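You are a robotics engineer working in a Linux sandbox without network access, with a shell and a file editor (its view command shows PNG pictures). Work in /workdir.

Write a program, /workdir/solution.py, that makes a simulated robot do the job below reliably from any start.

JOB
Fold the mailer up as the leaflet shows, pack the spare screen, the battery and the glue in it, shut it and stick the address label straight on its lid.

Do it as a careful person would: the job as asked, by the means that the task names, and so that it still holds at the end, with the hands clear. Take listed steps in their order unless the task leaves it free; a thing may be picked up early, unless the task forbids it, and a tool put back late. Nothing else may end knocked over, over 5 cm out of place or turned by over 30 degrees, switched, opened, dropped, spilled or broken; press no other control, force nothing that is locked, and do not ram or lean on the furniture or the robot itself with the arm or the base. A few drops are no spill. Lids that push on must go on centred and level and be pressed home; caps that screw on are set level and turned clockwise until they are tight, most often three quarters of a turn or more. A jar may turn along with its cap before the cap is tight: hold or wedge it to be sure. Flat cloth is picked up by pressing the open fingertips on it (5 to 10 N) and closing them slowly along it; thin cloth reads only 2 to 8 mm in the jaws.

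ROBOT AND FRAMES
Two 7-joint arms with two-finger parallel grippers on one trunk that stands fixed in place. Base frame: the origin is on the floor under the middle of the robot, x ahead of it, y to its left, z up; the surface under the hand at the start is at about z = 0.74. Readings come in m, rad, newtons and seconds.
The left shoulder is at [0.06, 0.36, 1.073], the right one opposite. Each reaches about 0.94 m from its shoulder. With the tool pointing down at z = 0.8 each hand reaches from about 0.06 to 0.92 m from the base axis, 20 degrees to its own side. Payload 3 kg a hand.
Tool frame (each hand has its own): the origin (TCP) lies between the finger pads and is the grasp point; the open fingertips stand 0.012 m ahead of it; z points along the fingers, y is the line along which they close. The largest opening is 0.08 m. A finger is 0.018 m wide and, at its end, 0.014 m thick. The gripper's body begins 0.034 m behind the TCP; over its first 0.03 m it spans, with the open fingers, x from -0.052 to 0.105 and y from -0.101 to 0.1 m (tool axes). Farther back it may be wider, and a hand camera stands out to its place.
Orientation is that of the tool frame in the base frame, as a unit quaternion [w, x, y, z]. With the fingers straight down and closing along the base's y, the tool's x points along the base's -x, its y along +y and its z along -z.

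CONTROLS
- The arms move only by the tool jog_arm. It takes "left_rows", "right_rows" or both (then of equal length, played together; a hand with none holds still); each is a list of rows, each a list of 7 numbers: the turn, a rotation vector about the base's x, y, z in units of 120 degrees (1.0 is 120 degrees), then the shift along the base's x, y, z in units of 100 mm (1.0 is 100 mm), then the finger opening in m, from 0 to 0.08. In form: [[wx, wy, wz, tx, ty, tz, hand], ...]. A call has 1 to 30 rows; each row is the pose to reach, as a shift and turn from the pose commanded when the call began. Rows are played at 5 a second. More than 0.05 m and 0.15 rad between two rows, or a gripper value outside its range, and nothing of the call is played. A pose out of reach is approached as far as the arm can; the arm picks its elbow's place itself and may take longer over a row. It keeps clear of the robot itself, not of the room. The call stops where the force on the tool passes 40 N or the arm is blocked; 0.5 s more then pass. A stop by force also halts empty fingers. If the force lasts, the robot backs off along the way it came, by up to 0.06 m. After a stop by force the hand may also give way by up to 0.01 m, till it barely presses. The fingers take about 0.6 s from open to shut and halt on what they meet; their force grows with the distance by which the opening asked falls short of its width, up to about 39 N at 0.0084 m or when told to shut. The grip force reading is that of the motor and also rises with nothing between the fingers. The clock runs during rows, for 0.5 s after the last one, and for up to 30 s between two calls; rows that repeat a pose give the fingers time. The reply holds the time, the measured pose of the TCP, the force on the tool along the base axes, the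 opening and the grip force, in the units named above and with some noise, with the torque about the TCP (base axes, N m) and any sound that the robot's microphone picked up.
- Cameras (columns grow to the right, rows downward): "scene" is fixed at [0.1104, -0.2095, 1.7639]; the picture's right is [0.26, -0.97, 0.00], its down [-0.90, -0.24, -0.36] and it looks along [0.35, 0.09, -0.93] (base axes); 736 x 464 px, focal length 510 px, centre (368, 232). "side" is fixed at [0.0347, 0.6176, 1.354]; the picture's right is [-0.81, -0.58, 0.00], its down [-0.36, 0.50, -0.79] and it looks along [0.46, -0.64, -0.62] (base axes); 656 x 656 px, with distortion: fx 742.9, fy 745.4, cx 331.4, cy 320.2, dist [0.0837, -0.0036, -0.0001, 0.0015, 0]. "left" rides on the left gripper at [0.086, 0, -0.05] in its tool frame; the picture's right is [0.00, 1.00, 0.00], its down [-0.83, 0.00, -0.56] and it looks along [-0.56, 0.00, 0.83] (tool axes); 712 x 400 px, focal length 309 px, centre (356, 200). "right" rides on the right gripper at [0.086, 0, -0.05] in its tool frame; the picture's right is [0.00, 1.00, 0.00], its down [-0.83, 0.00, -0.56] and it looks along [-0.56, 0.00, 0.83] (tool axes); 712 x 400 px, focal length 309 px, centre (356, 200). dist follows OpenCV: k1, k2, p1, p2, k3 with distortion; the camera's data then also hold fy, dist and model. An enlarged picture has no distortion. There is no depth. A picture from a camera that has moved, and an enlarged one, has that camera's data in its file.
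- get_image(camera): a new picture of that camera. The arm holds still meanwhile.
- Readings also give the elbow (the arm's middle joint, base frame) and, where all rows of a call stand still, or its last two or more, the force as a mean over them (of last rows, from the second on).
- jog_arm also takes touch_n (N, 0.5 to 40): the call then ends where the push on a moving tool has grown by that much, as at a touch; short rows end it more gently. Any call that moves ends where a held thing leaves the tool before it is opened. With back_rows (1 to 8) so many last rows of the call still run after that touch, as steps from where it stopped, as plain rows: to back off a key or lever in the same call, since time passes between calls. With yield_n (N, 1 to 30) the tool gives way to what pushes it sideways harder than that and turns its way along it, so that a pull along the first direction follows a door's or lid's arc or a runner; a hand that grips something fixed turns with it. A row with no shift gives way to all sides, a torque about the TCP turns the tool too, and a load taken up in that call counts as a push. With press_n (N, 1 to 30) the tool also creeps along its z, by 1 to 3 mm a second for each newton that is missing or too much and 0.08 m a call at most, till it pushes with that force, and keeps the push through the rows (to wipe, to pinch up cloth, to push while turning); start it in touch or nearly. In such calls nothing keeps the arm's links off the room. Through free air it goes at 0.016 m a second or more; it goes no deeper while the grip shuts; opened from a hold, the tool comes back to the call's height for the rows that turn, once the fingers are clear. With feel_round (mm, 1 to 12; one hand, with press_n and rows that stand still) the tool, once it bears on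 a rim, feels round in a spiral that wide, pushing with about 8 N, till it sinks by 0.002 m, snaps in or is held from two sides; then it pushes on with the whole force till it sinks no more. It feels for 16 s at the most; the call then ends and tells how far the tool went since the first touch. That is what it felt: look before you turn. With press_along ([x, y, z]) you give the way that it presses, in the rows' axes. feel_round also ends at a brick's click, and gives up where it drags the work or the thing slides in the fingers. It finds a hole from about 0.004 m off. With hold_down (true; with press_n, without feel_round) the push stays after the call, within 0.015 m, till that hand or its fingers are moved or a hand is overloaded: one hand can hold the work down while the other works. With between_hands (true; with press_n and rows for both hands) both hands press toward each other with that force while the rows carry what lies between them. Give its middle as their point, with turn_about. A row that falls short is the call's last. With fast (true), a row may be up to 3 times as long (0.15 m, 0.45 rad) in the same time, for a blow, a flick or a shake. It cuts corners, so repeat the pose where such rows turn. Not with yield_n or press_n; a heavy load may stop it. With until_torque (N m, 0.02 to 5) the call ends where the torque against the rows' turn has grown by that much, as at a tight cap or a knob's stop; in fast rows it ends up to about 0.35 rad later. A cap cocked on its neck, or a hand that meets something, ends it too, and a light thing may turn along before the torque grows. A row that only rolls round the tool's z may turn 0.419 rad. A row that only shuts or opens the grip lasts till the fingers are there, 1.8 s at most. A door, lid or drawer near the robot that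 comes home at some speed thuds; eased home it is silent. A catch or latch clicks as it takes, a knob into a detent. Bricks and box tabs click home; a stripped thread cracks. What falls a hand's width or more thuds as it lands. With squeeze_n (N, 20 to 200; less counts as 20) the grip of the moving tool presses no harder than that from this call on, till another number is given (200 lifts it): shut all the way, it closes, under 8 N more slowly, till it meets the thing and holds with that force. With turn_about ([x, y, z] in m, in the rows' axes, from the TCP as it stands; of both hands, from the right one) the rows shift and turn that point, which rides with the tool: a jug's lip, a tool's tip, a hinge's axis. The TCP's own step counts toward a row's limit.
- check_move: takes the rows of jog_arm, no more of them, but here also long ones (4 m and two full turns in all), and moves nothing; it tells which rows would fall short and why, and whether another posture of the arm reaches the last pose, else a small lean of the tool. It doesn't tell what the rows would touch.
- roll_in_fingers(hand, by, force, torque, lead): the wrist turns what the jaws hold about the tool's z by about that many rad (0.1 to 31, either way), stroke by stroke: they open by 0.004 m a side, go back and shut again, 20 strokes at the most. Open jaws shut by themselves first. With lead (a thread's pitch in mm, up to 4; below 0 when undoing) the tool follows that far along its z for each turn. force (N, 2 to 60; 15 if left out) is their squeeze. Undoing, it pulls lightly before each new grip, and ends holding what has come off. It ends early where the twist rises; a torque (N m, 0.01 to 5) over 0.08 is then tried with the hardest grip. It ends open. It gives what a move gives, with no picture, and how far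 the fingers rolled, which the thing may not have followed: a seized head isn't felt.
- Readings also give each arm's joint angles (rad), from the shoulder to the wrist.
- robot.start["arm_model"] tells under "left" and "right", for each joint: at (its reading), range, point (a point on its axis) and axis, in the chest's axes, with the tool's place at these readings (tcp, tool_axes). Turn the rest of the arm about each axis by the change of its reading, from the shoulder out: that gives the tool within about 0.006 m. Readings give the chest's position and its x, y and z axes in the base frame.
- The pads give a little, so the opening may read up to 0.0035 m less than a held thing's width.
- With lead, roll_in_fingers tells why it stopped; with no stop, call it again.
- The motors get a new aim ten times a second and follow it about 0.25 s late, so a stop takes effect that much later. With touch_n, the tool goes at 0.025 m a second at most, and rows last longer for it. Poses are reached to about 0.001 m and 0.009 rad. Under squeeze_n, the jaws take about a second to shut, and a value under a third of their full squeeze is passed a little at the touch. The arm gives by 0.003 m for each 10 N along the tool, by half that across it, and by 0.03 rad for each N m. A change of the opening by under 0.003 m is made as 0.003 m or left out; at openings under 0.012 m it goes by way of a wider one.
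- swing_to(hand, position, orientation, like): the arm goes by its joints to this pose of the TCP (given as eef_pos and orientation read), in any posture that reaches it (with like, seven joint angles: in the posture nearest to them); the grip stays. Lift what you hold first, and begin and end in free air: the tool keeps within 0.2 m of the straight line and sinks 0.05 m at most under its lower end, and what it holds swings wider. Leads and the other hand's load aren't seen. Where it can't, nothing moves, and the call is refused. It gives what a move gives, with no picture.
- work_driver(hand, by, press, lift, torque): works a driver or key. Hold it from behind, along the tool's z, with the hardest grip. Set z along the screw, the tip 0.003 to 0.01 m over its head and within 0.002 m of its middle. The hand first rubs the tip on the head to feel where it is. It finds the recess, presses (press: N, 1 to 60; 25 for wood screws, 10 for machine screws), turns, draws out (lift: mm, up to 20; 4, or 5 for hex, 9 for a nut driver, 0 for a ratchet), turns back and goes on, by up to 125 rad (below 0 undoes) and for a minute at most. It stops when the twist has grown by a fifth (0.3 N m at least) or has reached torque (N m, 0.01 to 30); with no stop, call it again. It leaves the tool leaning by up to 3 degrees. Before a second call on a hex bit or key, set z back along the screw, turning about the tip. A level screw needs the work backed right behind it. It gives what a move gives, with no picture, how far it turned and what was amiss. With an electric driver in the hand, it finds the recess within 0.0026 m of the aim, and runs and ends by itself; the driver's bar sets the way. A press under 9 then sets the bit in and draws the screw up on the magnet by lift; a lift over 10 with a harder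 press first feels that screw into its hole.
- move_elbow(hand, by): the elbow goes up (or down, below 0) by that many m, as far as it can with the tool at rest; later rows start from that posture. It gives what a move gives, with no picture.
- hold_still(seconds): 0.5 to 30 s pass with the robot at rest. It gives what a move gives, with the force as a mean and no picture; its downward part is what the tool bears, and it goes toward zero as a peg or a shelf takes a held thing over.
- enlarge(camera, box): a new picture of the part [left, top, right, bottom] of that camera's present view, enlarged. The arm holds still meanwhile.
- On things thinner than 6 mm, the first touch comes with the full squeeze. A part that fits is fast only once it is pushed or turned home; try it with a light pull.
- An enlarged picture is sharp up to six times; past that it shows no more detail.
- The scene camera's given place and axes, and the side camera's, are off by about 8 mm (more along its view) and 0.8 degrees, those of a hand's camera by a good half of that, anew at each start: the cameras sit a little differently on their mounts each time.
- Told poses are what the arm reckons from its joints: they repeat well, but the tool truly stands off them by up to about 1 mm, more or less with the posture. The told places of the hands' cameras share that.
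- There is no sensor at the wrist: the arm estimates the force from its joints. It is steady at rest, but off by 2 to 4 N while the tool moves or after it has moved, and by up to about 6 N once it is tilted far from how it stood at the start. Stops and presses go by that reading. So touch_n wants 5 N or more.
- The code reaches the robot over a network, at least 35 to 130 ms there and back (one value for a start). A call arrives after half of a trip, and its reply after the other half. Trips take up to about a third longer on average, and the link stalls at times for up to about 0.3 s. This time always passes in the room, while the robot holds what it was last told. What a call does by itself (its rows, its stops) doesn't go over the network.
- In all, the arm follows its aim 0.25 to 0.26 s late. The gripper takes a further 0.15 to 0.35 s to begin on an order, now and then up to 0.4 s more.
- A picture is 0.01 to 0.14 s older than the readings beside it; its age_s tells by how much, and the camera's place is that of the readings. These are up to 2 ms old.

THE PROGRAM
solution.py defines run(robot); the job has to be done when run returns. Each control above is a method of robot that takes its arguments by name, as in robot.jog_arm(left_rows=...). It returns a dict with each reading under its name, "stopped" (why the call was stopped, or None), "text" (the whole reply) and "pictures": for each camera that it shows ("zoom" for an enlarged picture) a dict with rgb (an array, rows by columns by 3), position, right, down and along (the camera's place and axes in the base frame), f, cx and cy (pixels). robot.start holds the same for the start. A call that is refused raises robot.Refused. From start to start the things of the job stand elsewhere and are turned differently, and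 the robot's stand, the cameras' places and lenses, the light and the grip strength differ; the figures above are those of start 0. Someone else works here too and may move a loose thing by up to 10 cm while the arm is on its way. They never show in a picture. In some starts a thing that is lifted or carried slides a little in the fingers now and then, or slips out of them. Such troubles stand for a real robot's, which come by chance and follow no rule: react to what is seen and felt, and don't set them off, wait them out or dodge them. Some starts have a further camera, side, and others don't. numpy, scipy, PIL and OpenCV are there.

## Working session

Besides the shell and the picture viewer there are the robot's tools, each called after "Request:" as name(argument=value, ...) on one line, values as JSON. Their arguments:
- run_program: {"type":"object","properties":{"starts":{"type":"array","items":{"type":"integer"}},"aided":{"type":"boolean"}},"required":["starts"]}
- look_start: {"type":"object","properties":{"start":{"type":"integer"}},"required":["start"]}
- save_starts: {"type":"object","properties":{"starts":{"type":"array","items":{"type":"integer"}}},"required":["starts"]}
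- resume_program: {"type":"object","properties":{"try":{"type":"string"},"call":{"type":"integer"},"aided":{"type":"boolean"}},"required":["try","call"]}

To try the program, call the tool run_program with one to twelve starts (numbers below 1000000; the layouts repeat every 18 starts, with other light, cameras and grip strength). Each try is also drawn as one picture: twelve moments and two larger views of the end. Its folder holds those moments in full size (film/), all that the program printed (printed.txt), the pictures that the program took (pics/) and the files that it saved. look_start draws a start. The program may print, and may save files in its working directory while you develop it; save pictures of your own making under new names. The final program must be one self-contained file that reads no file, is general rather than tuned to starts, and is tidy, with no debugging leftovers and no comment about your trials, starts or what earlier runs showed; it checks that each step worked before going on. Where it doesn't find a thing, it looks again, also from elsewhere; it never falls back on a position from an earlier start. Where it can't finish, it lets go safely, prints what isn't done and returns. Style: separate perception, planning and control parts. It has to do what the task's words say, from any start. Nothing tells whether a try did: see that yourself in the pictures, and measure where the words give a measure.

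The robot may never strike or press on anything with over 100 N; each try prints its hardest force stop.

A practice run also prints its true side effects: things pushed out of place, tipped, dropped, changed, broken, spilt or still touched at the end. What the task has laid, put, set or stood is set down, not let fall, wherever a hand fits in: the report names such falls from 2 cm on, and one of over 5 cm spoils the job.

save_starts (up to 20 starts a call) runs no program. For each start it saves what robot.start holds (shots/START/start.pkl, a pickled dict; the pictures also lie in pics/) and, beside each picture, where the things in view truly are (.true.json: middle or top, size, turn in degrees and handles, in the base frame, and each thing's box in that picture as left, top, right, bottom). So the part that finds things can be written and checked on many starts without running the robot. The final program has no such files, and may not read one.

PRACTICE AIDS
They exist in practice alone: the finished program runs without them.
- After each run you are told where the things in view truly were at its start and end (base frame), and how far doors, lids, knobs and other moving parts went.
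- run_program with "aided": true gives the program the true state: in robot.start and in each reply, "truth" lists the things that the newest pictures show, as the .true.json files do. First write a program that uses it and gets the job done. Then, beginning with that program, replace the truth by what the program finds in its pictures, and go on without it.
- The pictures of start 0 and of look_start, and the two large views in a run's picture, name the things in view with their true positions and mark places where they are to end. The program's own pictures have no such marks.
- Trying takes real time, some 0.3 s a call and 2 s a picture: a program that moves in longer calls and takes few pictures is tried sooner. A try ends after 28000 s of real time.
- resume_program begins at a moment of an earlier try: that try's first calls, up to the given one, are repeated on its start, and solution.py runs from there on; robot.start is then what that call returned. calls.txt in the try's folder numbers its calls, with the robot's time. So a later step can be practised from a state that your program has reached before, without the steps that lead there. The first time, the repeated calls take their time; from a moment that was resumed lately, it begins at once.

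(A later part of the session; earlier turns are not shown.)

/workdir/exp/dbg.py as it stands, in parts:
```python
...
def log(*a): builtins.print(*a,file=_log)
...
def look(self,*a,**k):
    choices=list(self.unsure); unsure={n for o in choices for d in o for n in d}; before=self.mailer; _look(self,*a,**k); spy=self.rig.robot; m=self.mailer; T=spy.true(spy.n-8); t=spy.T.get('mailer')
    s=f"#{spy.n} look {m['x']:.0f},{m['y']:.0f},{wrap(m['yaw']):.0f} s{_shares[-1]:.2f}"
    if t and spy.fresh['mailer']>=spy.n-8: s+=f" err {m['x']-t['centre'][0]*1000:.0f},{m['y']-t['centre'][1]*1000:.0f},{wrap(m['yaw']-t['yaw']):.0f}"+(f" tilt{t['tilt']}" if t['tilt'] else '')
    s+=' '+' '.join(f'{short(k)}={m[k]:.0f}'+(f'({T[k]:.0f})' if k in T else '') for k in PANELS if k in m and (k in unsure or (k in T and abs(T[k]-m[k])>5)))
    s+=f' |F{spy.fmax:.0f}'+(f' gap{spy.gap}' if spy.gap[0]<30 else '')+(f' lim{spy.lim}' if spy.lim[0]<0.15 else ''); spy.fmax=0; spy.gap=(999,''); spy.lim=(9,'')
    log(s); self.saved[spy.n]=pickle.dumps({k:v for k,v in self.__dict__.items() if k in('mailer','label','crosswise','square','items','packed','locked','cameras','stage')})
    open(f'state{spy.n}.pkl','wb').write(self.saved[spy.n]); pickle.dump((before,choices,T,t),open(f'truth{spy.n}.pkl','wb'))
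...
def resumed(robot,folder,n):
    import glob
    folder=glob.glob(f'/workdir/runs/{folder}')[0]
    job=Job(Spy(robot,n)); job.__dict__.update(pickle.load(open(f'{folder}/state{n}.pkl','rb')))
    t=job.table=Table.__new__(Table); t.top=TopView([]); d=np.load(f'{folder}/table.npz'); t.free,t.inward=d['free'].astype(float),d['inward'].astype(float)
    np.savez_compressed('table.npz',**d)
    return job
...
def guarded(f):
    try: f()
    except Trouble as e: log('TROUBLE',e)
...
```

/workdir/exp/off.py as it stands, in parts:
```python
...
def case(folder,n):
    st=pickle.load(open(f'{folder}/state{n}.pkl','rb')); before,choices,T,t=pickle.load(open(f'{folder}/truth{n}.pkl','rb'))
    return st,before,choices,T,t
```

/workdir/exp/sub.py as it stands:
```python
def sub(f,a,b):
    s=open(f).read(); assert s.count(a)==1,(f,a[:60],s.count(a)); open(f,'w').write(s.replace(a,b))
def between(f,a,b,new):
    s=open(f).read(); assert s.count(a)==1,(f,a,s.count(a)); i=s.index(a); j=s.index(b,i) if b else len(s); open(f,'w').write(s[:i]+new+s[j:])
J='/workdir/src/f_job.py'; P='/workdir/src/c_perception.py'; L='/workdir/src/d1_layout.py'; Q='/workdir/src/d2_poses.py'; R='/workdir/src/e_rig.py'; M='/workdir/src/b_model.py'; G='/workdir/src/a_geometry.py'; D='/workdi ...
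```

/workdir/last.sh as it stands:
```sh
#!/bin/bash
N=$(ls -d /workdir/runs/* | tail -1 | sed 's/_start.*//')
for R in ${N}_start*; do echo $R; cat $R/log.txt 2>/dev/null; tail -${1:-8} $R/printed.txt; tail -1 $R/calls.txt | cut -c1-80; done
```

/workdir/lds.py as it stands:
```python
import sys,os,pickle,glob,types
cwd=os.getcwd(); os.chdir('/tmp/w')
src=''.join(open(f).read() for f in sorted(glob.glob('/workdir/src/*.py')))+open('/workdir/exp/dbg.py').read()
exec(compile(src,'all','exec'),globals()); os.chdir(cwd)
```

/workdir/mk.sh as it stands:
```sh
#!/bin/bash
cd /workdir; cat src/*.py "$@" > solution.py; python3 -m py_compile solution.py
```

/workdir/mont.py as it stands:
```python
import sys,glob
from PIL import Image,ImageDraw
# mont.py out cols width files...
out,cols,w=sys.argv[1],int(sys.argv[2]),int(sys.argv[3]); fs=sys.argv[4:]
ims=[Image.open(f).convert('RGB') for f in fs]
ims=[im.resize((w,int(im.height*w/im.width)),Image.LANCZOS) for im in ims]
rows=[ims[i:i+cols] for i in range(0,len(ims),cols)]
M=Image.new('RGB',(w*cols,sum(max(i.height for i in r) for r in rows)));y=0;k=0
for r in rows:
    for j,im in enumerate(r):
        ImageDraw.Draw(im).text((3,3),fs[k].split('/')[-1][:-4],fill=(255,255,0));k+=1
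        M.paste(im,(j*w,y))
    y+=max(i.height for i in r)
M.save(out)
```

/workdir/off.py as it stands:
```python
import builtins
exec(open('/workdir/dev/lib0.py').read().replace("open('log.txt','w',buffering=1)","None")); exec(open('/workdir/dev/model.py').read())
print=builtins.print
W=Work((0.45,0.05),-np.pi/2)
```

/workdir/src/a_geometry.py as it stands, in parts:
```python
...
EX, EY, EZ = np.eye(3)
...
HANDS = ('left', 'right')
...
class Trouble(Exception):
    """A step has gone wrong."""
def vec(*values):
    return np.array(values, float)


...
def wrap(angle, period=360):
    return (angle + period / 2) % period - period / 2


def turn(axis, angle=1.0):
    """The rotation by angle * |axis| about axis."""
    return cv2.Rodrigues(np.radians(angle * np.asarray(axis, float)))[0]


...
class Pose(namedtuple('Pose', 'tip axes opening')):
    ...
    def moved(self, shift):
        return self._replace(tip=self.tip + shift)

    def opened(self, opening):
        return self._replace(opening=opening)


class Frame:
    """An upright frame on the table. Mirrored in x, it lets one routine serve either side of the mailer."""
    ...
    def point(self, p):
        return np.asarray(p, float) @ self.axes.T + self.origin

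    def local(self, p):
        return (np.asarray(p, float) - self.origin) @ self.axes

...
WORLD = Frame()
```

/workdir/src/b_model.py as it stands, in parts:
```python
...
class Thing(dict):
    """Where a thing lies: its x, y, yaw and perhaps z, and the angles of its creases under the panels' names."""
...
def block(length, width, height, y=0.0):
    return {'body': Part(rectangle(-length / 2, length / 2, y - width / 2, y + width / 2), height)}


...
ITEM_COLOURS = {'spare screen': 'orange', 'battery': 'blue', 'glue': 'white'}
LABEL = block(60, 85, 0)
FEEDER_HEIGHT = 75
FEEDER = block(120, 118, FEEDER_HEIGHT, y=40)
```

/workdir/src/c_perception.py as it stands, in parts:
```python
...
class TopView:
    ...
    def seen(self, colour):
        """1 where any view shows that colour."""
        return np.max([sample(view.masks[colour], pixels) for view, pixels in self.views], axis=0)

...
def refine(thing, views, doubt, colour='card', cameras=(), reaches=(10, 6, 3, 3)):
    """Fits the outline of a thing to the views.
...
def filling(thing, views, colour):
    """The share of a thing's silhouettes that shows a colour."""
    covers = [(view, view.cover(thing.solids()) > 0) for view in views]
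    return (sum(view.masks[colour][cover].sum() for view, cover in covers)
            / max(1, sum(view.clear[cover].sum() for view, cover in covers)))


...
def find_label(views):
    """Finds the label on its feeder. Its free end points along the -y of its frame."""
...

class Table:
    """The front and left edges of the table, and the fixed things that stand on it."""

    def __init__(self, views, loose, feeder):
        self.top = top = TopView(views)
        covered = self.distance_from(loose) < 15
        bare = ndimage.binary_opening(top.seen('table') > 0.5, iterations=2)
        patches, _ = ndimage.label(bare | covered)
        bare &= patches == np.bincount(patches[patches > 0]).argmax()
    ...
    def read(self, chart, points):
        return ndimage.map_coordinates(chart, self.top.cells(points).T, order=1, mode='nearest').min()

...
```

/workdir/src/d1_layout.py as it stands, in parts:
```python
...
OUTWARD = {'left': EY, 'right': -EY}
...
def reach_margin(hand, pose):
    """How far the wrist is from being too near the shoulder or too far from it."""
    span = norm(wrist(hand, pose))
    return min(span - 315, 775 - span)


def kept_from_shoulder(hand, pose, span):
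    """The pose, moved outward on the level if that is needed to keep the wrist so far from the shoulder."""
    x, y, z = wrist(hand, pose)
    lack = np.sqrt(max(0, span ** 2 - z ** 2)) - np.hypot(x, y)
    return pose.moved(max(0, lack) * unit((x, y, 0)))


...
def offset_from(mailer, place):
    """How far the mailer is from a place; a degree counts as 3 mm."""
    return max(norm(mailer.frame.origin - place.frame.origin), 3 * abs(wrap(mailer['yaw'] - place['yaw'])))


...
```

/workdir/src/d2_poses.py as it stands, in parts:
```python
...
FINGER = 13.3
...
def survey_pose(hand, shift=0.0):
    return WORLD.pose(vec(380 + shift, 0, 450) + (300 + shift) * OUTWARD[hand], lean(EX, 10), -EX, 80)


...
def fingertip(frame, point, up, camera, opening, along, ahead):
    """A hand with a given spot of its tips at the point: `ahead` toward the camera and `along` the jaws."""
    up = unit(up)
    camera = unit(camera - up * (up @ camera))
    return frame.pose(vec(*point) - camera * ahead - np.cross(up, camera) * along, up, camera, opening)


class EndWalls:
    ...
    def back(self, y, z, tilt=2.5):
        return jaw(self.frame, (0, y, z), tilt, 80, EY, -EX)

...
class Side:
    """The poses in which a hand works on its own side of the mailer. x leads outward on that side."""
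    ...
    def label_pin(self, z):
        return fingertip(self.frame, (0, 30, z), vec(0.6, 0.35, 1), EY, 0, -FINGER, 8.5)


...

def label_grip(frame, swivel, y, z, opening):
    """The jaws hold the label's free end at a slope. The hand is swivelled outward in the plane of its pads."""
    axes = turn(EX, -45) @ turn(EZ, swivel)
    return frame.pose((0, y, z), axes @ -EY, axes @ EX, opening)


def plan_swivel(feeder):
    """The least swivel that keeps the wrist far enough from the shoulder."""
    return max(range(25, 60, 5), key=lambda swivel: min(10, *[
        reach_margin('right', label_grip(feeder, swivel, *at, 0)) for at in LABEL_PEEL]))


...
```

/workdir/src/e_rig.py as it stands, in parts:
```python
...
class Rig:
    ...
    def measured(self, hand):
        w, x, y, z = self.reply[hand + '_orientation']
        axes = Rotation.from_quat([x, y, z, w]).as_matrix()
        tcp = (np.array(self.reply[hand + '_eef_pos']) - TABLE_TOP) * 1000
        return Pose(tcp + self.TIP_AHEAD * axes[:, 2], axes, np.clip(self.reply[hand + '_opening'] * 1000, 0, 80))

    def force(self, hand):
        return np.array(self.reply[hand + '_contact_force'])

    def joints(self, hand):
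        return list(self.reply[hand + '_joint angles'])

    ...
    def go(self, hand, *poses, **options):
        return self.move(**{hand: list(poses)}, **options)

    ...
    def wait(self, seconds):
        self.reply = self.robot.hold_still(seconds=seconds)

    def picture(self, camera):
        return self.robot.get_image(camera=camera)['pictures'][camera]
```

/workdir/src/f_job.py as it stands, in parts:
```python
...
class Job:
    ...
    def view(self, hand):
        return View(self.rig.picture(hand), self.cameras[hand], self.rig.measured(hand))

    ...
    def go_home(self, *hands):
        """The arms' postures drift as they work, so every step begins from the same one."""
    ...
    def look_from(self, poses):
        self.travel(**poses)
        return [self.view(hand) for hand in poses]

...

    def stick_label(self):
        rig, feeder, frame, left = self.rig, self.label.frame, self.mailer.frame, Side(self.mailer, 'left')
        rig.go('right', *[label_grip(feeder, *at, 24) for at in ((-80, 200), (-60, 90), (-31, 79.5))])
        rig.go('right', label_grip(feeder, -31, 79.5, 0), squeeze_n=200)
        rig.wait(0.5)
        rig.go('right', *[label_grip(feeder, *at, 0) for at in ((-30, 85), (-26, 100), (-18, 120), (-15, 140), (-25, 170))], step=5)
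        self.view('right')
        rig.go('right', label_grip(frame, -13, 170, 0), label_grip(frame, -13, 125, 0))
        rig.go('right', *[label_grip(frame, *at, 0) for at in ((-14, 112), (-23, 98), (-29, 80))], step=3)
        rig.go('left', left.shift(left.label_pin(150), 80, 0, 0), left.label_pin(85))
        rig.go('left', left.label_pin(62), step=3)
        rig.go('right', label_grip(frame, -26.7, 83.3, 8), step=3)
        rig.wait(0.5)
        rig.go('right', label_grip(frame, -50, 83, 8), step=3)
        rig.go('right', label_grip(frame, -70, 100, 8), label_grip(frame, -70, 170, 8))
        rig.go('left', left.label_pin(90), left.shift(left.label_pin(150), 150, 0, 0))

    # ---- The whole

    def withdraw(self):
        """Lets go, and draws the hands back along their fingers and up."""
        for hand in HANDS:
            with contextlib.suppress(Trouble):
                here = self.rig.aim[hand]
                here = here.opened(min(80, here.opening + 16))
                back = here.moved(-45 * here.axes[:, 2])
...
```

View /tmp/m.png

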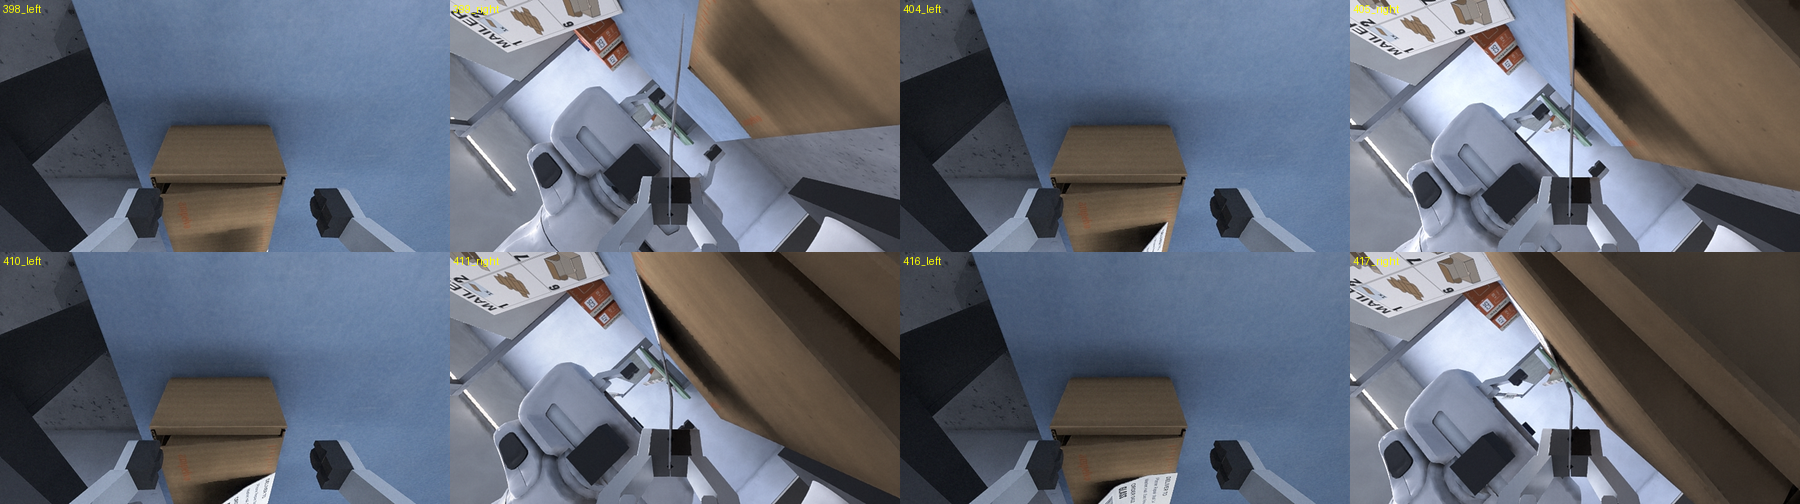

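```bash
cd /workdir; tail -12 runs/120_start14/log.txt | cut -c1-200; tail -6 runs/121_start1/log.txt | cut -c1-200; python3 - <<'E'
exec(open('/workdir/exp/off.py').read())
for F,n in (('120_start14',319),('120_start14',333),('120_start14',353),('121_start1',376)):
    st,b,c,T,t=case('/workdir/runs/'+F,n); print(F,n,T,{k:round(v) for k,v in st['mailer'].items()})
E
ls runs/120_start14/film | tail -5; python3 mont.py /tmp/m.png 2 712 $(ls runs/120_start14/pics/*.png | tail -4)
```

```text
#337 r[375.  91. 170.] box[ 1. -1.  1.]y0t0 T=94 Lwing=89 Ltop=91 LID=85 Rtop=93 Lfe=89 Low=90 Liw=88 Lbe=89 
#339 r[  0. -13. 125.] box[ 1. -1.  1.]y0t0 Rwing=89 T=94 Lwing=89 Ltop=91 LID=85 Rtop=93 Lfe=89 Liw=88 F=90 B=90 
#340 r[  0. -29.  80.] box[ 1. -2.  1.]y0t0 Rwing=89 T=91 Lwing=89 Ltop=91 LID=89 Rtop=93 Lfe=89 Liw=89 F=90 B=91 
#341 l[-10.  22.  94.] box[ 1. -2.  1.]y0t0 Rwing=89 T=91 Lwing=89 Ltop=91 LID=89 Rtop=92 Lfe=89 Liw=89 F=90 B=91 gap(38, 'hand/hand#341')
#342 l[-10.  22.  71.] le[-0. -0.  6.]F[-4. -7. 17.]o0.0g26 box[ 1. -2.  2.]y0t0 Rwing=89 T=91 Lwing=89 Ltop=91 LID=89 Rtop=92 Lfe=89 Liw=89 F=90 B=91 
#343 r[ -0. -27.  83.] le[-0. -0.  5.]F[-3. -5. 16.]o0.0g26 box[ 1. -2.  2.]y0t0 Rwing=89 T=89 Lwing=89 Ltop=91 LID=90 Rtop=92 Lfe=89 Liw=89 F=89 B=91 gap(39, 'hand/hand#343')
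#345 r[  0. -50.  83.] le[-0.  0.  5.]F[-3. -5. 16.]o0.0g27 box[ 1. -2.  2.]y0t0 Rwing=89 T=89 Lwing=89 Ltop=91 LID=91 Rtop=92 Liw=89 Row=90 F=89 B=91 gap(39, 'hand/hand#344')
#346 r[ -0. -70. 170.] le[-0.  0.  5.]F[-3. -5. 16.]o0.0g26 box[ 1. -2.  2.]y0t0 Rwing=89 T=89 Lwing=89 Ltop=91 LID=91 Rtop=92 Liw=89 Row=90 F=89 B=91 
#347 l[140.  22. 159.] box[ 1. -2.  1.]y0t0 T=89 Lwing=89 Ltop=91 LID=91 Rtop=92 Lfe=89 Low=90 Liw=89 Lbe=89 F=89 
#348 l[176. 134. 300.] r[176. -84. 300.] box[ 1. -2.  1.]y0t0 Rwing=89 T=89 Lwing=89 Ltop=91 LID=91 Rtop=92 Low=90 Liw=89 Lbe=89 Row=90 
#351 l[174. -86. 300.] r[174. 136. 300.] box[ 1. -2.  1.]y0t0 Rwing=89 Lwing=89 Ltop=91 LID=91 Rtop=92 Lfe=89 Low=90 Liw=89 Lbe=89 Row=90 
#353 look 471,43,-90 s0.64 err 0,0,-0  |F18 lim(-0.01, 'rq5#335')
  #368 STOP stopped in row 10 (left hand): the force on the tool passed its limit at 40 N (the readings are from after the stop); the commande
#368 withdraw
#376 look 486,31,-91 s0.65 err 1,-0,-0 LID=87(92) T=89 Rfe=96(89) Rbe=95(89) |F16
#376 stick_label
  #382 ['right hand out of reach, approached as far as the arm can: row 2 (row 2: joint 4, 6 at its end (1 is at the shoulder); short by 0.006 m and 0.017 rad)']
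TROUBLE a move was cut short: out of reach
120_start14 319 {'right wing': 85.6, 'tuck': 61.1, 'left wing': 86.0, 'left rim': 91.6, 'lid': -61.2, 'right rim': 91.0, 'left front ear': 89.4, 'left wall': 89.6, 'left lining': 87.7, 'left back ear': 89.4, 'right lining': 88.4, 'right wall': 89.6} {'front': 89, 'back': 91, 'lid': -62, 'tuck': 61, 'left wall': 89, 'left rim': 90, 'left lining': 90, 'left front ear': 90, 'left back ear': 90, 'left wing': 88, 'right wall': 89, 'right rim': 90, 'right lining': 90, 'right front ear': 87, 'right back ear': 95, 'right wing': 90, 'x': 471, 'y': 41, 'yaw': -90}
120_start14 333 {'right wing': 88.9, 'tuck': 94.4, 'left wing': 88.9, 'left rim': 90.8, 'lid': 84.6, 'right rim': 92.6, 'left front ear': 89.4, 'left wall': 89.6, 'left lining': 88.5, 'left back ear': 89.4, 'right wall': 89.6} {'front': 89, 'back': 90, 'lid': 87, 'tuck': 88, 'left wall': 90, 'left rim': 90, 'left lining': 90, 'left front ear': 90, 'left back ear': 90, 'left wing': 88, 'right wall': 89, 'right rim': 90, 'right lining': 90, 'right front ear': 87, 'right back ear': 95, 'right wing': 90, 'x': 473, 'y': 44, 'yaw': -90}
120_start14 353 {'right wing': 89.0, 'left wing': 89.1, 'left rim': 90.7, 'lid': 90.7, 'right rim': 92.4, 'left front ear': 89.4, 'left wall': 89.6, 'left lining': 88.7, 'left back ear': 89.4, 'right lining': 86.9, 'right wall': 89.6} {'front': 90, 'back': 91, 'lid': 87, 'tuck': 89, 'left wall': 90, 'left rim': 90, 'left lining': 90, 'left front ear': 90, 'left back ear': 90, 'left wing': 88, 'right wall': 89, 'right rim': 90, 'right lining': 90, 'right front ear': 87, 'right back ear': 95, 'right wing': 90, 'x': 471, 'y': 43, 'yaw': -90}
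121_start1 376 {'left lining': 91.3, 'left rim': 88.0, 'left wall': 89.6, 'left front ear': 89.4, 'right rim': 88.3, 'right back ear': 89.4, 'right lining': 91.1, 'right wall': 89.6, 'left back ear': 89.4, 'right wing': 94.9, 'right front ear': 89.4, 'lid': 91.5, 'left wing': 92.0} {'front': 90, 'back': 91, 'lid': 87, 'tuck': 89, 'left wall': 90, 'left rim': 90, 'left lining': 90, 'left front ear': 87, 'left back ear': 94, 'left wing': 95, 'right wall': 90, 'right rim': 90, 'right lining': 90, 'right front ear': 96, 'right back ear': 95, 'right wing': 99, 'x': 486, 'y': 31, 'yaw': -91}
07_741s.png
08_784s.png
09_825s.png
10_825s.png
11_831s.png
```

View /tmp/m.png

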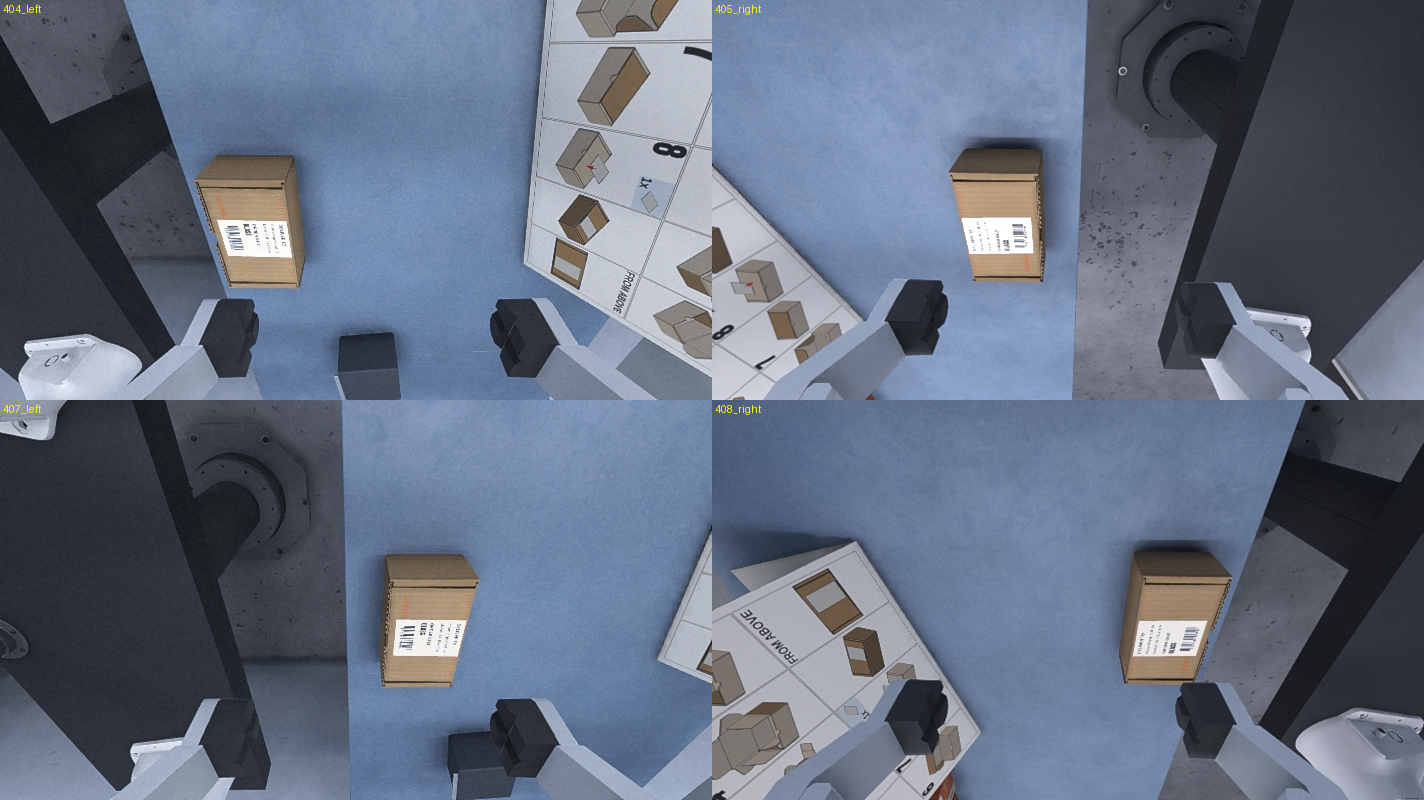

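```bash
cd /workdir; cat > exp/t0.py <<'E'
def lab(job,tag=''):
    spy=job.rig.robot; t=spy.T.get('address label'); f=job.mailer.frame
    log(f'#{spy.n}',tag,'old' if spy.fresh.get('address label')!=spy.n else '',np.round(f.local(np.array(t['centre'])*1000-(0,0,740))*10),f"yaw{wrap(t['yaw']-f.yaw):.1f} tilt{t['tilt']}",'F',job.rig.force('right'),job.rig.force('left'),'o',round(job.rig.measured('right').opening,1),np.round(np.array(job.rig.joints('right'))*100))
E
cat > exp/t1.py <<'E'
def main(robot):
    job=resumed(robot,'121_start1',376); rig=job.rig; self=job
    self.go_home(*HANDS)
    feeder, frame, left = self.label.frame, self.mailer.frame, Side(self.mailer, 'left')
    sw=50; log(plan_swivel(feeder))
    def g(f,y,z,o=0): return label_grip(f,sw,y,z,o)
    at=g(feeder,-31,79.5,24); back=at.moved(-35*at.axes[:,2])
    rig.go('right', kept_from_shoulder('right',back.moved(80*EZ),335), back); lab(job,'back')
    rig.go('right', at); lab(job,'at'); rig.picture('right')
    rig.go('right', at.opened(0), squeeze_n=200); rig.wait(.5); lab(job,'pinched'); rig.picture('right')
    for a in ((-31,82),(-31,85),(-34,82),(-34,79.5)):
        rig.go('right', g(feeder,*a)); lab(job,str(a))
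    rig.picture('right')
def run(robot): guarded(lambda: main(robot))
E
./mk.sh exp/dbg.py exp/t0.py exp/t1.py
```

```text
(no output)
```

Request:
resume_program(try="121_start1", call=376, aided=true)

```text
start 1: the program ran to its end; ended at 875 s after 15 calls; force stops 1, the hardest at 40 N; side effects: order label is still touched; picture: runs/129_start1/film.png
truly, at the start (base frame, m): mailer middle [0.484, -0.069, 0.741], turned -106.0 degrees; spare screen middle [0.687, 0.115, 0.748], turned 41.0 degrees; mailer inside top [0.488, -0.07, 0.743], turned -106.0 degrees; battery middle [0.476, 0.242, 0.748], turned 47.0 degrees; glue middle [0.771, 0.228, 0.749], turned 178.0 degrees; address label middle [0.508, -0.504, 0.815], turned -70.0 degrees; mailer left inner wall middle [0.538, 0.115, 0.741], turned to -0.0 degrees (shut 90.0, open 0.0); mailer left wall top middle [0.528, 0.081, 0.741], turned to -0.0 degrees (shut 90.0, open 0.0); mailer left outer wall middle [0.518, 0.047, 0.741], turned to -0.0 degrees (shut 90.0, open 0.0); mailer left front ear middle [0.437, 0.056, 0.741], turned to -0.0 degrees (shut 90.0, open 0.0); mailer right wall top middle [0.44, -0.219, 0.741], turned to -0.0 degrees (shut 90.0, open 0.0); mailer right back ear middle [0.531, -0.194, 0.741], turned to 0.0 degrees (shut 90.0, open 0.0); mailer right inner wall middle [0.43, -0.253, 0.741], turned to -0.0 degrees (shut 90.0, open 0.0); mailer right outer wall middle [0.45, -0.185, 0.741], turned to -0.0 degrees (shut 90.0, open 0.0); mailer left back ear middle [0.591, 0.01, 0.741], turned to 0.0 degrees (shut 90.0, open 0.0); mailer right lid wing middle [0.61, -0.211, 0.741], turned to 0.0 degrees (shut 90.0, open 0.0)
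truly, at the end (base frame, m): mailer middle [0.485, 0.031, 0.741], turned -91.0 degrees; spare screen middle [0.487, 0.032, 0.751], turned 90.0 degrees; mailer inside top [0.489, 0.031, 0.743], turned -91.0 degrees; battery middle [0.488, 0.029, 0.767], turned 90.0 degrees; glue middle [0.489, 0.028, 0.784], turned 91.0 degrees; address label middle [0.5, -0.507, 0.837], turned -70.0 degrees; label feeder middle [0.546, -0.49, 0.777], turned -70.0 degrees; mailer left wall top middle [0.487, 0.116, 0.807], turned to 88.0 degrees (shut 90.0, open 0.0); mailer left outer wall middle [0.487, 0.119, 0.774], turned to 89.6 degrees (shut 90.0, open 0.0); mailer left lid wing middle [0.489, 0.107, 0.781], turned to 92.0 degrees (shut 90.0, open 0.0); mailer left front ear middle [0.459, 0.117, 0.773], turned to 89.4 degrees (shut 90.0, open 0.0); mailer left inner wall middle [0.487, 0.112, 0.775], turned to 91.3 degrees (shut 90.0, open 0.0); mailer left back ear middle [0.514, 0.116, 0.772], turned to 89.4 degrees (shut 90.0, open 0.0); mailer lid middle [0.486, 0.031, 0.804], turned to 91.5 degrees (shut 90.0, open 0.0); mailer front wall middle [0.436, 0.032, 0.774], turned to 89.4 degrees (shut 90.0, open 0.0); mailer tuck flap middle [0.439, 0.032, 0.773], turned to 88.1 degrees (shut 90.0, open 0.0)
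truly, parts that move: mailer left inner wall turns from 90 (shut) to 0 (open) degrees: -0 at the start, -0.1 to 123.9 on the way, 91.3 at the end; mailer left wall top turns from 90 (shut) to 0 (open) degrees: -0 at the start, -5.1 to 92.4 on the way, 88 at the end; mailer left outer wall turns from 90 (shut) to 0 (open) degrees: -0 at the start, -1.2 to 90.5 on the way, 89.6 at the end; mailer left front ear turns from 90 (shut) to 0 (open) degrees: -0 at the start, -56.5 to 150.2 on the way, 89.4 at the end; mailer right wall top turns from 90 (shut) to 0 (open) degrees: -0 at the start, -5.1 to 90.6 on the way, 88.3 at the end; mailer right back ear turns from 90 (shut) to 0 (open) degrees: 0 at the start, -39.6 to 150.4 on the way, 89.4 at the end; mailer right inner wall turns from 90 (shut) to 0 (open) degrees: -0 at the start, -0 to 121.9 on the way, 91.1 at the end; mailer right outer wall turns from 90 (shut) to 0 (open) degrees: -0 at the start, -1.2 to 90.4 on the way, 89.6 at the end
```

```bash
cd /workdir; ./last.sh 2; R=$(ls -d runs/* | tail -1); python3 mont.py /tmp/m.png 2 712 $(ls $R/pics/*.png | grep -v 000_ | tail -3 | head -2)
```

```text
/workdir/runs/129_start1
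25
#381 back  [5341.  317.  750.] yaw21.0 tilt0 F [ 2. -0.  2.] [ 1.  3. -0.] o 23.9 [ 147.  -79. -224.  220.   34.  109. -327.]
#382 at  [5341.  317.  750.] yaw21.0 tilt0 F [ 2. -0.  2.] [0. 2. 1.] o 23.9 [ 151.  -82. -224.  225.   36.  100. -328.]
#385 pinched  [5331.  337.  840.] yaw21.0 tilt0 F [ 2.  0. 32.] [ 2.  2. -1.] o 1.7 [ 149.  -81. -222.  225.   37.  101. -330.]
#387 (-31, 82)  [5331.  347.  850.] yaw21.0 tilt0 F [ 8.  2. 23.] [ 2.  2. -1.] o 0.8 [ 149.  -81. -222.  225.   36.  101. -329.]
#388 (-31, 85)  [5321.  347.  850.] yaw21.0 tilt0 F [ 8.  1. 17.] [ 2.  2. -1.] o 0.4 [ 149.  -81. -221.  225.   36.  101. -328.]
#389 (-34, 82)  [5362.  267.  950.] yaw21.0 tilt49 F [12.  3. 22.] [ 2.  2. -1.] o 0.6 [ 149.  -81. -221.  225.   36.  101. -329.]
#390 (-34, 79.5)  [5373.  238.  970.] yaw21.0 tilt51 F [ 8.  3. 29.] [ 2.  2. -1.] o 1.3 [ 149.  -81. -222.  225.   36.  101. -329.]
391 875.4 s get_image
```

View /tmp/m.png

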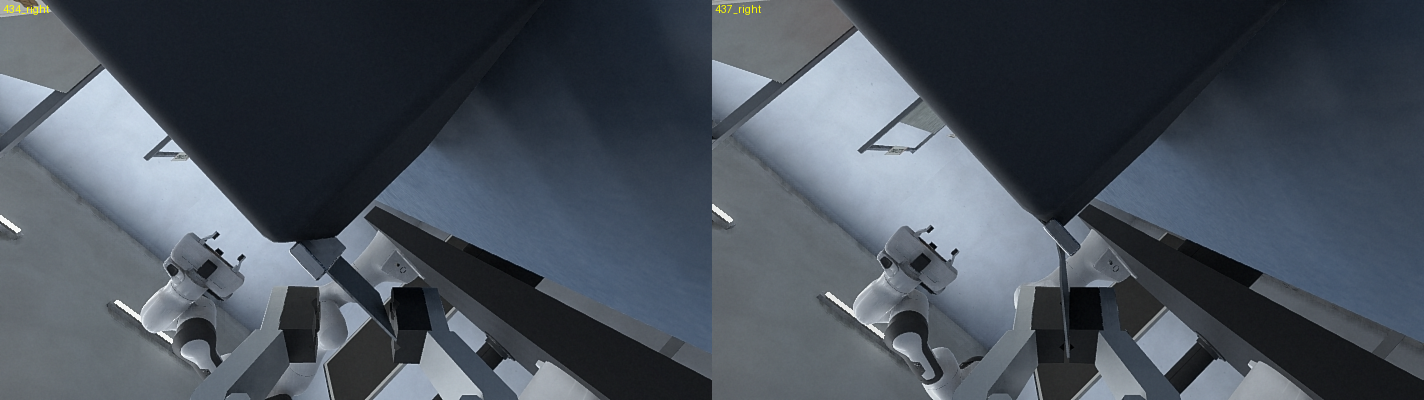

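```bash
cd /workdir; python3 - <<'E'
exec(open('exp/sub.py').read())
between(Q,'def label_grip',None,'''# The places of the fingertips along the label and over the table, and their opening.
LABEL_PINCH = ((-31, 79.5, 24), (-26.5, 86.5, 12), (-26.3, 87, 0))
LABEL_PEEL = ((-20, 100, 0), (-5, 120, 0), (10, 140, 0), (15, 150, 0))
LABEL_LAYING = ((-12, 145, 0), (-10, 124, 0), (-15, 108, 0), (-22.5, 93, 0))
LID_TOP = 67.5


def label_grip(frame, swivel, y, z, opening):
    """The jaws hold the label's free end at a slope. The hand is swivelled outward in the plane of its pads."""
    axes = turn(EX, -45) @ turn(EZ, swivel)
    return frame.pose((0, y, z), axes @ -EY, axes @ -EX, opening)


def plan_swivel(feeder):
    """The least swivel that keeps the wrist far enough from the shoulder."""
    return max(range(30, 60, 5), key=lambda swivel: min(10, *[
        reach_margin('right', label_grip(feeder, swivel, *at)) for at in LABEL_PINCH + LABEL_PEEL]))


def corrected(frame, seen):
    """The frame to work in, for a thing that is seen at `seen` to come to lie at `frame`."""
    return Frame(*frame.point(seen.local(frame.origin))[:2], 2 * frame.yaw - seen.yaw)
''')
sub(Q,'''        return fingertip(self.frame, (0, 30, z), vec(0.6, 0.35, 1), EY, 0, -FINGER, 8.5)
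''','''        return fingertip(self.frame, (0, 30, z), vec(0.4, 0.85, 1), EY, 0, -FINGER, 8.5)

    def label_watch(self):
        return self.frame.pose((120, 50, 150), EZ, EX, 80)
''')
sub(M,"LABEL = block(60, 85, 0)\n","LABEL = block(60, 85, 0)\nLABEL_END = block(60, 25, 0, y=30)\n")
sub(P,'''class Table:''','''def find_laid_label(parts, frame, height, views):
    """Finds the label, or a part of it, near the middle of the lid."""
    def fit(y):
        guess = Thing(parts, dict(z=height)).at(Frame(*frame.point((0, y, 0))[:2], frame.yaw))
        return refine(guess, views, dict(x=15, y=15, yaw=8), 'paper', reaches=(14, 8, 4, 3))

    label, share = max(map(fit, (0, -10, 10)), key=lambda result: result[1])
    return label if share > 0.3 and filling(label, views, 'white') > 0.5 else None


class Table:''')
between(J,'    def stick_label','    # ---- The whole','''    def locate_label(self):
        for shift in (0, 80, -60):
            views = self.look_from({hand: survey_pose(hand, shift) for hand in HANDS})
            label = find_label(views)
            if label is not None:
                over = WORLD.pose(label.frame.origin + 90 * OUTWARD['right'] + 230 * EZ, EZ, OUTWARD['right'], 80)
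                self.label = find_label(views + self.look_from({'right': over})) or label
                return
        raise Trouble('the label is not to be seen on its feeder')

    def peel_label(self):
        """Bends the free end up, pinches it and peels the label off its feeder. Returns the hand's swivel."""
        self.locate_label()
        self.go_home(*HANDS)
        rig, feeder = self.rig, self.label.frame
        swivel = plan_swivel(feeder)
        pinch = [label_grip(feeder, swivel, *at) for at in LABEL_PINCH]
        before = pinch[0].moved(-35 * pinch[0].axes[:, 2])
        rig.go('right', kept_from_shoulder('right', before.moved(80 * EZ), 335), before, pinch[0])
        for pose in pinch[1:]:
            rig.go('right', pose, pose, squeeze_n=200)
        rig.go('right', *[label_grip(feeder, swivel, *at) for at in LABEL_PEEL], step=5)
        return swivel

    def lay_label(self, swivel):
        """Lays the label's far end on the lid, and again if it lies askew. Returns the frame that was right for that."""
        rig, frame = self.rig, self.mailer.frame
        rig.go('left', Side(self.mailer, 'left').label_watch())
        for last in (False, False, True):
            way = [label_grip(frame, swivel, *at) for at in LABEL_LAYING]
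            rig.go('right', kept_from_shoulder('right', way[0], 320))
            rig.go('right', *way[1:], step=4)
            end = find_laid_label(LABEL_END, self.mailer.frame, LID_TOP + 1, [self.view('left')])
            if end is None:
                raise Trouble('the label is not in the hand')
            if last or offset_from(end, self.mailer) < 4:
                return frame
            rig.go('right', *way[-2:0:-1], step=6)
            frame = corrected(frame, self.mailer.frame, end.frame)

    def stick_label(self):
        """The left hand presses the label's far end on while the right one lets go, and then presses all of it on."""
        rig, left = self.rig, Side(self.mailer, 'left')
        swivel = self.peel_label()
        frame = self.lay_label(swivel)
        rig.go('left', left.shift(left.label_pin(130), 60, 50, 0), left.shift(left.label_pin(90), 0, 15, 0), left.label_pin(76))
        rig.go('left', left.label_pin(62), step=3)
        rig.go('right', *[label_grip(frame, swivel, -22.5, 93, 8)] * 3)
        rig.go('right', label_grip(frame, swivel, -50, 93, 8), step=3)
        rig.go('right', frame.shift(label_grip(frame, swivel, -50, 110, 8), 130, 0, 0))
        rig.go('left', left.label_pin(76), left.shift(left.label_pin(110), 0, 10, 0))
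        self.go_home('right')
        for y in (28, 0, -28):
            rig.go('left', left.label_press(0, y, 100))
            rig.go('left', *[left.label_press(x, y, z) for x in (15, -15) for z in (78, 68, 65, 62.5, 62.5, 62.5, 68, 78)])

''')
sub(Q,'''def corrected(frame, seen):
    """The frame to work in, for a thing that is seen at `seen` to come to lie at `frame`."""
    return Frame(*frame.point(seen.local(frame.origin))[:2], 2 * frame.yaw - seen.yaw)
''','''def corrected(used, wanted, seen):
    """Working in the frame `used` has put a thing where it is `seen`. In this frame it will come where it is wanted."""
    return Frame(*wanted.point(seen.local(used.origin))[:2], used.yaw + wrap(wanted.yaw - seen.yaw))
''')
sub(Q,'''    def label_watch''','''    def label_press(self, *point):
        return self.frame.pose(point, EZ, EX, 0)

    def label_watch''')
E
cat > exp/t1.py <<'E'
_f=find_laid_label
def find_laid_label(parts,frame,*a):
    r=_f(parts,frame,*a); log('laid',r and (np.round(frame.local(r.frame.origin)*10),round(r['yaw']-frame.yaw,1))); return r
def main(robot):
    job=resumed(robot,'121_start1',376); rig=job.rig
    move=rig.move
    def m(*a,**k):
        try: return move(*a,**k)
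        finally:
            if 'address label' in rig.robot.T: lab(job,' '.join(f'{h[0]}{job.mailer.frame.local(k[h][-1].tip)}' for h in HANDS if h in k)+f' gap{rig.robot.gap[0]}'); rig.robot.gap=(999,'')
    rig.move=m
    job.stick_label(); rig.move=move; job.look(); find_laid_label(LABEL,job.mailer.frame,LID_TOP,job.views)
def run(robot): guarded(lambda: main(robot))
E
./mk.sh exp/dbg.py exp/t0.py exp/t1.py
```

```text
(no output)
```

Request:
resume_program(try="121_start1", call=376, aided=true)

```text
start 1: the program ran to its end; ended at 951 s after 41 calls; force stops 0; side effects: none; picture: runs/130_start1/film.png
truly, at the start (base frame, m): mailer middle [0.484, -0.069, 0.741], turned -106.0 degrees; spare screen middle [0.687, 0.115, 0.748], turned 41.0 degrees; mailer inside top [0.488, -0.07, 0.743], turned -106.0 degrees; battery middle [0.476, 0.242, 0.748], turned 47.0 degrees; glue middle [0.771, 0.228, 0.749], turned 178.0 degrees; address label middle [0.508, -0.504, 0.815], turned -70.0 degrees; mailer left inner wall middle [0.538, 0.115, 0.741], turned to -0.0 degrees (shut 90.0, open 0.0); mailer left wall top middle [0.528, 0.081, 0.741], turned to -0.0 degrees (shut 90.0, open 0.0); mailer left outer wall middle [0.518, 0.047, 0.741], turned to -0.0 degrees (shut 90.0, open 0.0); mailer left front ear middle [0.437, 0.056, 0.741], turned to -0.0 degrees (shut 90.0, open 0.0); mailer right wall top middle [0.44, -0.219, 0.741], turned to -0.0 degrees (shut 90.0, open 0.0); mailer right back ear middle [0.531, -0.194, 0.741], turned to 0.0 degrees (shut 90.0, open 0.0); mailer right inner wall middle [0.43, -0.253, 0.741], turned to -0.0 degrees (shut 90.0, open 0.0); mailer right outer wall middle [0.45, -0.185, 0.741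], turned to -0.0 degrees (shut 90.0, open 0.0); mailer left back ear middle [0.591, 0.01, 0.741], turned to 0.0 degrees (shut 90.0, open 0.0); mailer right lid wing middle [0.61, -0.211, 0.741], turned to 0.0 degrees (shut 90.0, open 0.0)
truly, at the end (base frame, m): mailer middle [0.487, 0.03, 0.741], turned -91.0 degrees; address label middle [0.487, 0.029, 0.806], turned -91.0 degrees; mailer left wall top middle [0.488, 0.115, 0.807], turned to 87.9 degrees (shut 90.0, open 0.0); mailer left outer wall middle [0.488, 0.118, 0.774], turned to 89.6 degrees (shut 90.0, open 0.0); mailer left lid wing middle [0.49, 0.106, 0.781], turned to 92.0 degrees (shut 90.0, open 0.0); mailer left inner wall middle [0.488, 0.111, 0.775], turned to 91.4 degrees (shut 90.0, open 0.0); mailer right wall top middle [0.485, -0.056, 0.807], turned to 88.2 degrees (shut 90.0, open 0.0); mailer lid middle [0.487, 0.03, 0.804], turned to 91.5 degrees (shut 90.0, open 0.0); mailer right outer wall middle [0.485, -0.059, 0.774], turned to 89.6 degrees (shut 90.0, open 0.0); mailer right lid wing middle [0.488, -0.045, 0.781], turned to 94.9 degrees (shut 90.0, open 0.0); mailer right inner wall middle [0.485, -0.052, 0.775], turned to 91.2 degrees (shut 90.0, open 0.0); label feeder middle [0.546, -0.49, 0.777], turned -70.0 degrees; mailer front wall middle [0.437, 0.03, 0.774], turned to 89.2 degrees (shut 90.0, open 0.0); mailer tuck flap middle [0.44, 0.03, 0.773], turned to 88.1 degrees (shut 90.0, open 0.0); mailer back wall middle [0.535, 0.029, 0.774], turned to 91.2 degrees (shut 90.0, open 0.0)
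truly, parts that move: mailer left inner wall turns from 90 (shut) to 0 (open) degrees: -0 at the start, -0 to 91.4 on the way, 91.4 at the end; mailer left wall top turns from 90 (shut) to 0 (open) degrees: -0 at the start, -0 to 88 on the way, 87.9 at the end; mailer left outer wall turns from 90 (shut) to 0 (open) degrees: -0 at the start, -0 to 89.6 on the way, 89.6 at the end; mailer left front ear turns from 90 (shut) to 0 (open) degrees: -0 at the start, -0 to -0 on the way, -0 at the end; mailer right wall top turns from 90 (shut) to 0 (open) degrees: -0 at the start, -0 to 88.3 on the way, 88.2 at the end; mailer right back ear turns from 90 (shut) to 0 (open) degrees: 0 at the start, 0 to 0 on the way, 0 at the end; mailer right inner wall turns from 90 (shut) to 0 (open) degrees: -0 at the start, -0 to 91.2 on the way, 91.2 at the end; mailer right outer wall turns from 90 (shut) to 0 (open) degrees: -0 at the start, -0 to 89.6 on the way, 89.6 at the end
```

```bash
cd /workdir; ./last.sh 2 | sed 's/\. / /g; s/\.\]/]/g; s/  */ /g'; R=$(ls -d runs/* | tail -1); python3 mont.py /tmp/m.png 2 712 $(ls $R/pics/*.png | grep -v 000_ | tail -6 | head -4)
```

```text
/workdir/runs/130_start1
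#377 stick_label
#377 peel_label
#378 l[-267 -111 450] r[ 333 -100 450] gap235 [5341 317 750] yaw21.0 tilt0 F [ 2 -1 1] [1 1 0] o 79.6 [ 7 -62 7 229 6 164 12]
#381 r[624 32 230] gap503 [5341 317 750] yaw21.0 tilt0 F [-0 0 -0] [1 3 0] o 79.6 [ 16 -2 -64 233 -2 83 -204]
#383 l[-267 -111 450] r[624 32 280] gap514 [5341 317 750] yaw21.0 tilt0 F [ 0 -0 -1] [ 0 2 -0] o 79.6 [ 15 -11 -62 228 -8 96 -199]
#386 r[546 3 79] gap331 [5341 317 750] yaw21.0 tilt0 F [ 2 -2 1] [1 2 0] o 23.9 [-20 38 -44 241 131 113 -70]
#387 r[544 7 86] gap493 [5331 337 830] yaw21.0 tilt12 F [2 0 1] [1 2 1] o 12.0 [-19 36 -44 241 130 113 -68]
#388 r[544 8 87] gap493 [5341 337 860] yaw21.0 tilt2 F [1 0 1] [1 2 1] o 0.4 [-19 36 -44 241 130 113 -68]
#389 r[530 46 150] gap484 [5226 635 1280] yaw21.0 tilt50 F [ 1 -0 0] [1 2 1] o 0.4 [-14 23 -44 238 123 111 -49]
#390 l[-120 50 150] gap453 [5226 635 1280] yaw21.0 tilt50 F [ 1 -2 1] [1 1 0] o 0.4 [-14 23 -44 238 123 111 -49]
#391 r[ 0 -12 145] gap41 [ 5 70 1230] yaw0.0 tilt51 F [ 1 -2 1] [2 2 0] o 0.4 [ 189 55 -103 228 285 33 -31]
#392 r[ -0 -22 93] gap54 [ -5 60 850] yaw0.0 tilt22 F [ 1 -2 -0] [2 1 0] o 0.4 [ 200 83 -106 231 286 47 -5]
laid (array([-3., 17., 0]), np.float64(0.2))
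#394 l[10 23 86] gap38 [ 5 50 850] yaw0.0 tilt22 F [ 2 -1 0] [2 1 1] o 0.4 [ 200 83 -106 231 286 47 -5]
#395 l[10 23 72] gap39 [ -5 50 840] yaw0.0 tilt32 F [ 5 -1 -3] [-3 3 14] o 0.4 [ 199 83 -106 230 286 47 -5]
#396 r[ -0 -22 93] gap40 [ -4 40 830] yaw0.0 tilt26 F [ 2 -1 -0] [-2 3 14] o 8.8 [ 199 83 -105 230 286 47 -5]
#397 r[ -0 -50 93] gap66 [ -3 -10 680] yaw0.0 tilt2 F [ 2 -1 1] [-2 3 14] o 8.8 [ 215 91 -112 236 286 48 9]
#398 r[130 -50 110] gap115 [ -3 -10 680] yaw0.0 tilt2 F [2 0 2] [-2 3 13] o 8.8 [ 223 82 -132 272 278 74 -1]
#399 l[ 10 33 120] gap115 [ -3 -10 660] yaw0.0 tilt2 F [ 2 -0 2] [0 2 2] o 8.8 [ 223 82 -132 271 278 74 -1]
#400 r[130 -50 280] gap159 [ -3 -10 660] yaw0.0 tilt2 F [ 1 -0 -1] [-1 2 2] o 79.8 [ 281 76 -202 276 210 48 43]
#402 l[ -0 28 100] gap216 [ -3 -10 660] yaw0.0 tilt2 F [ 0 1 -1] [2 1 0] o 79.8 [ 25 -46 -2 251 -1 109 -133]
#403 l[15 28 78] gap211 [ -4 -0 660] yaw0.0 tilt2 F [ 1 0 -0] [2 3 0] o 79.8 [ 25 -46 -2 251 -1 109 -133]
#404 l[ 0 0 100] gap218 [ -4 -0 660] yaw0.0 tilt2 F [ 1 -0 -0] [ 1 0 -1] o 79.8 [ 25 -46 -2 251 -1 109 -133]
#405 l[15 -0 78] gap215 [ 6 0 660] yaw0.0 tilt3 F [1 0 0] [ 1 1 -1] o 79.8 [ 25 -46 -2 251 -1 109 -133]
#406 l[ 0 -28 100] gap222 [ 6 0 660] yaw0.0 tilt3 F [ 1 -0 0] [0 2 1] o 79.8 [ 25 -46 -2 251 -1 109 -133]
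#407 l[ 15 -28 78] gap214 [ 16 10 660] yaw0.0 tilt3 F [ 1 -0 -0] [ 3 2 -1] o 79.8 [ 25 -46 -2 251 -1 109 -133]
#417 look 488,30,-91 s0.72 err 1,-0,-0 LID=86(92) |F15 lim(0.0, 'rq5#397')
laid (array([-2., 0., 0]), np.float64(-0.6))
417 951.4 s jog_arm
```

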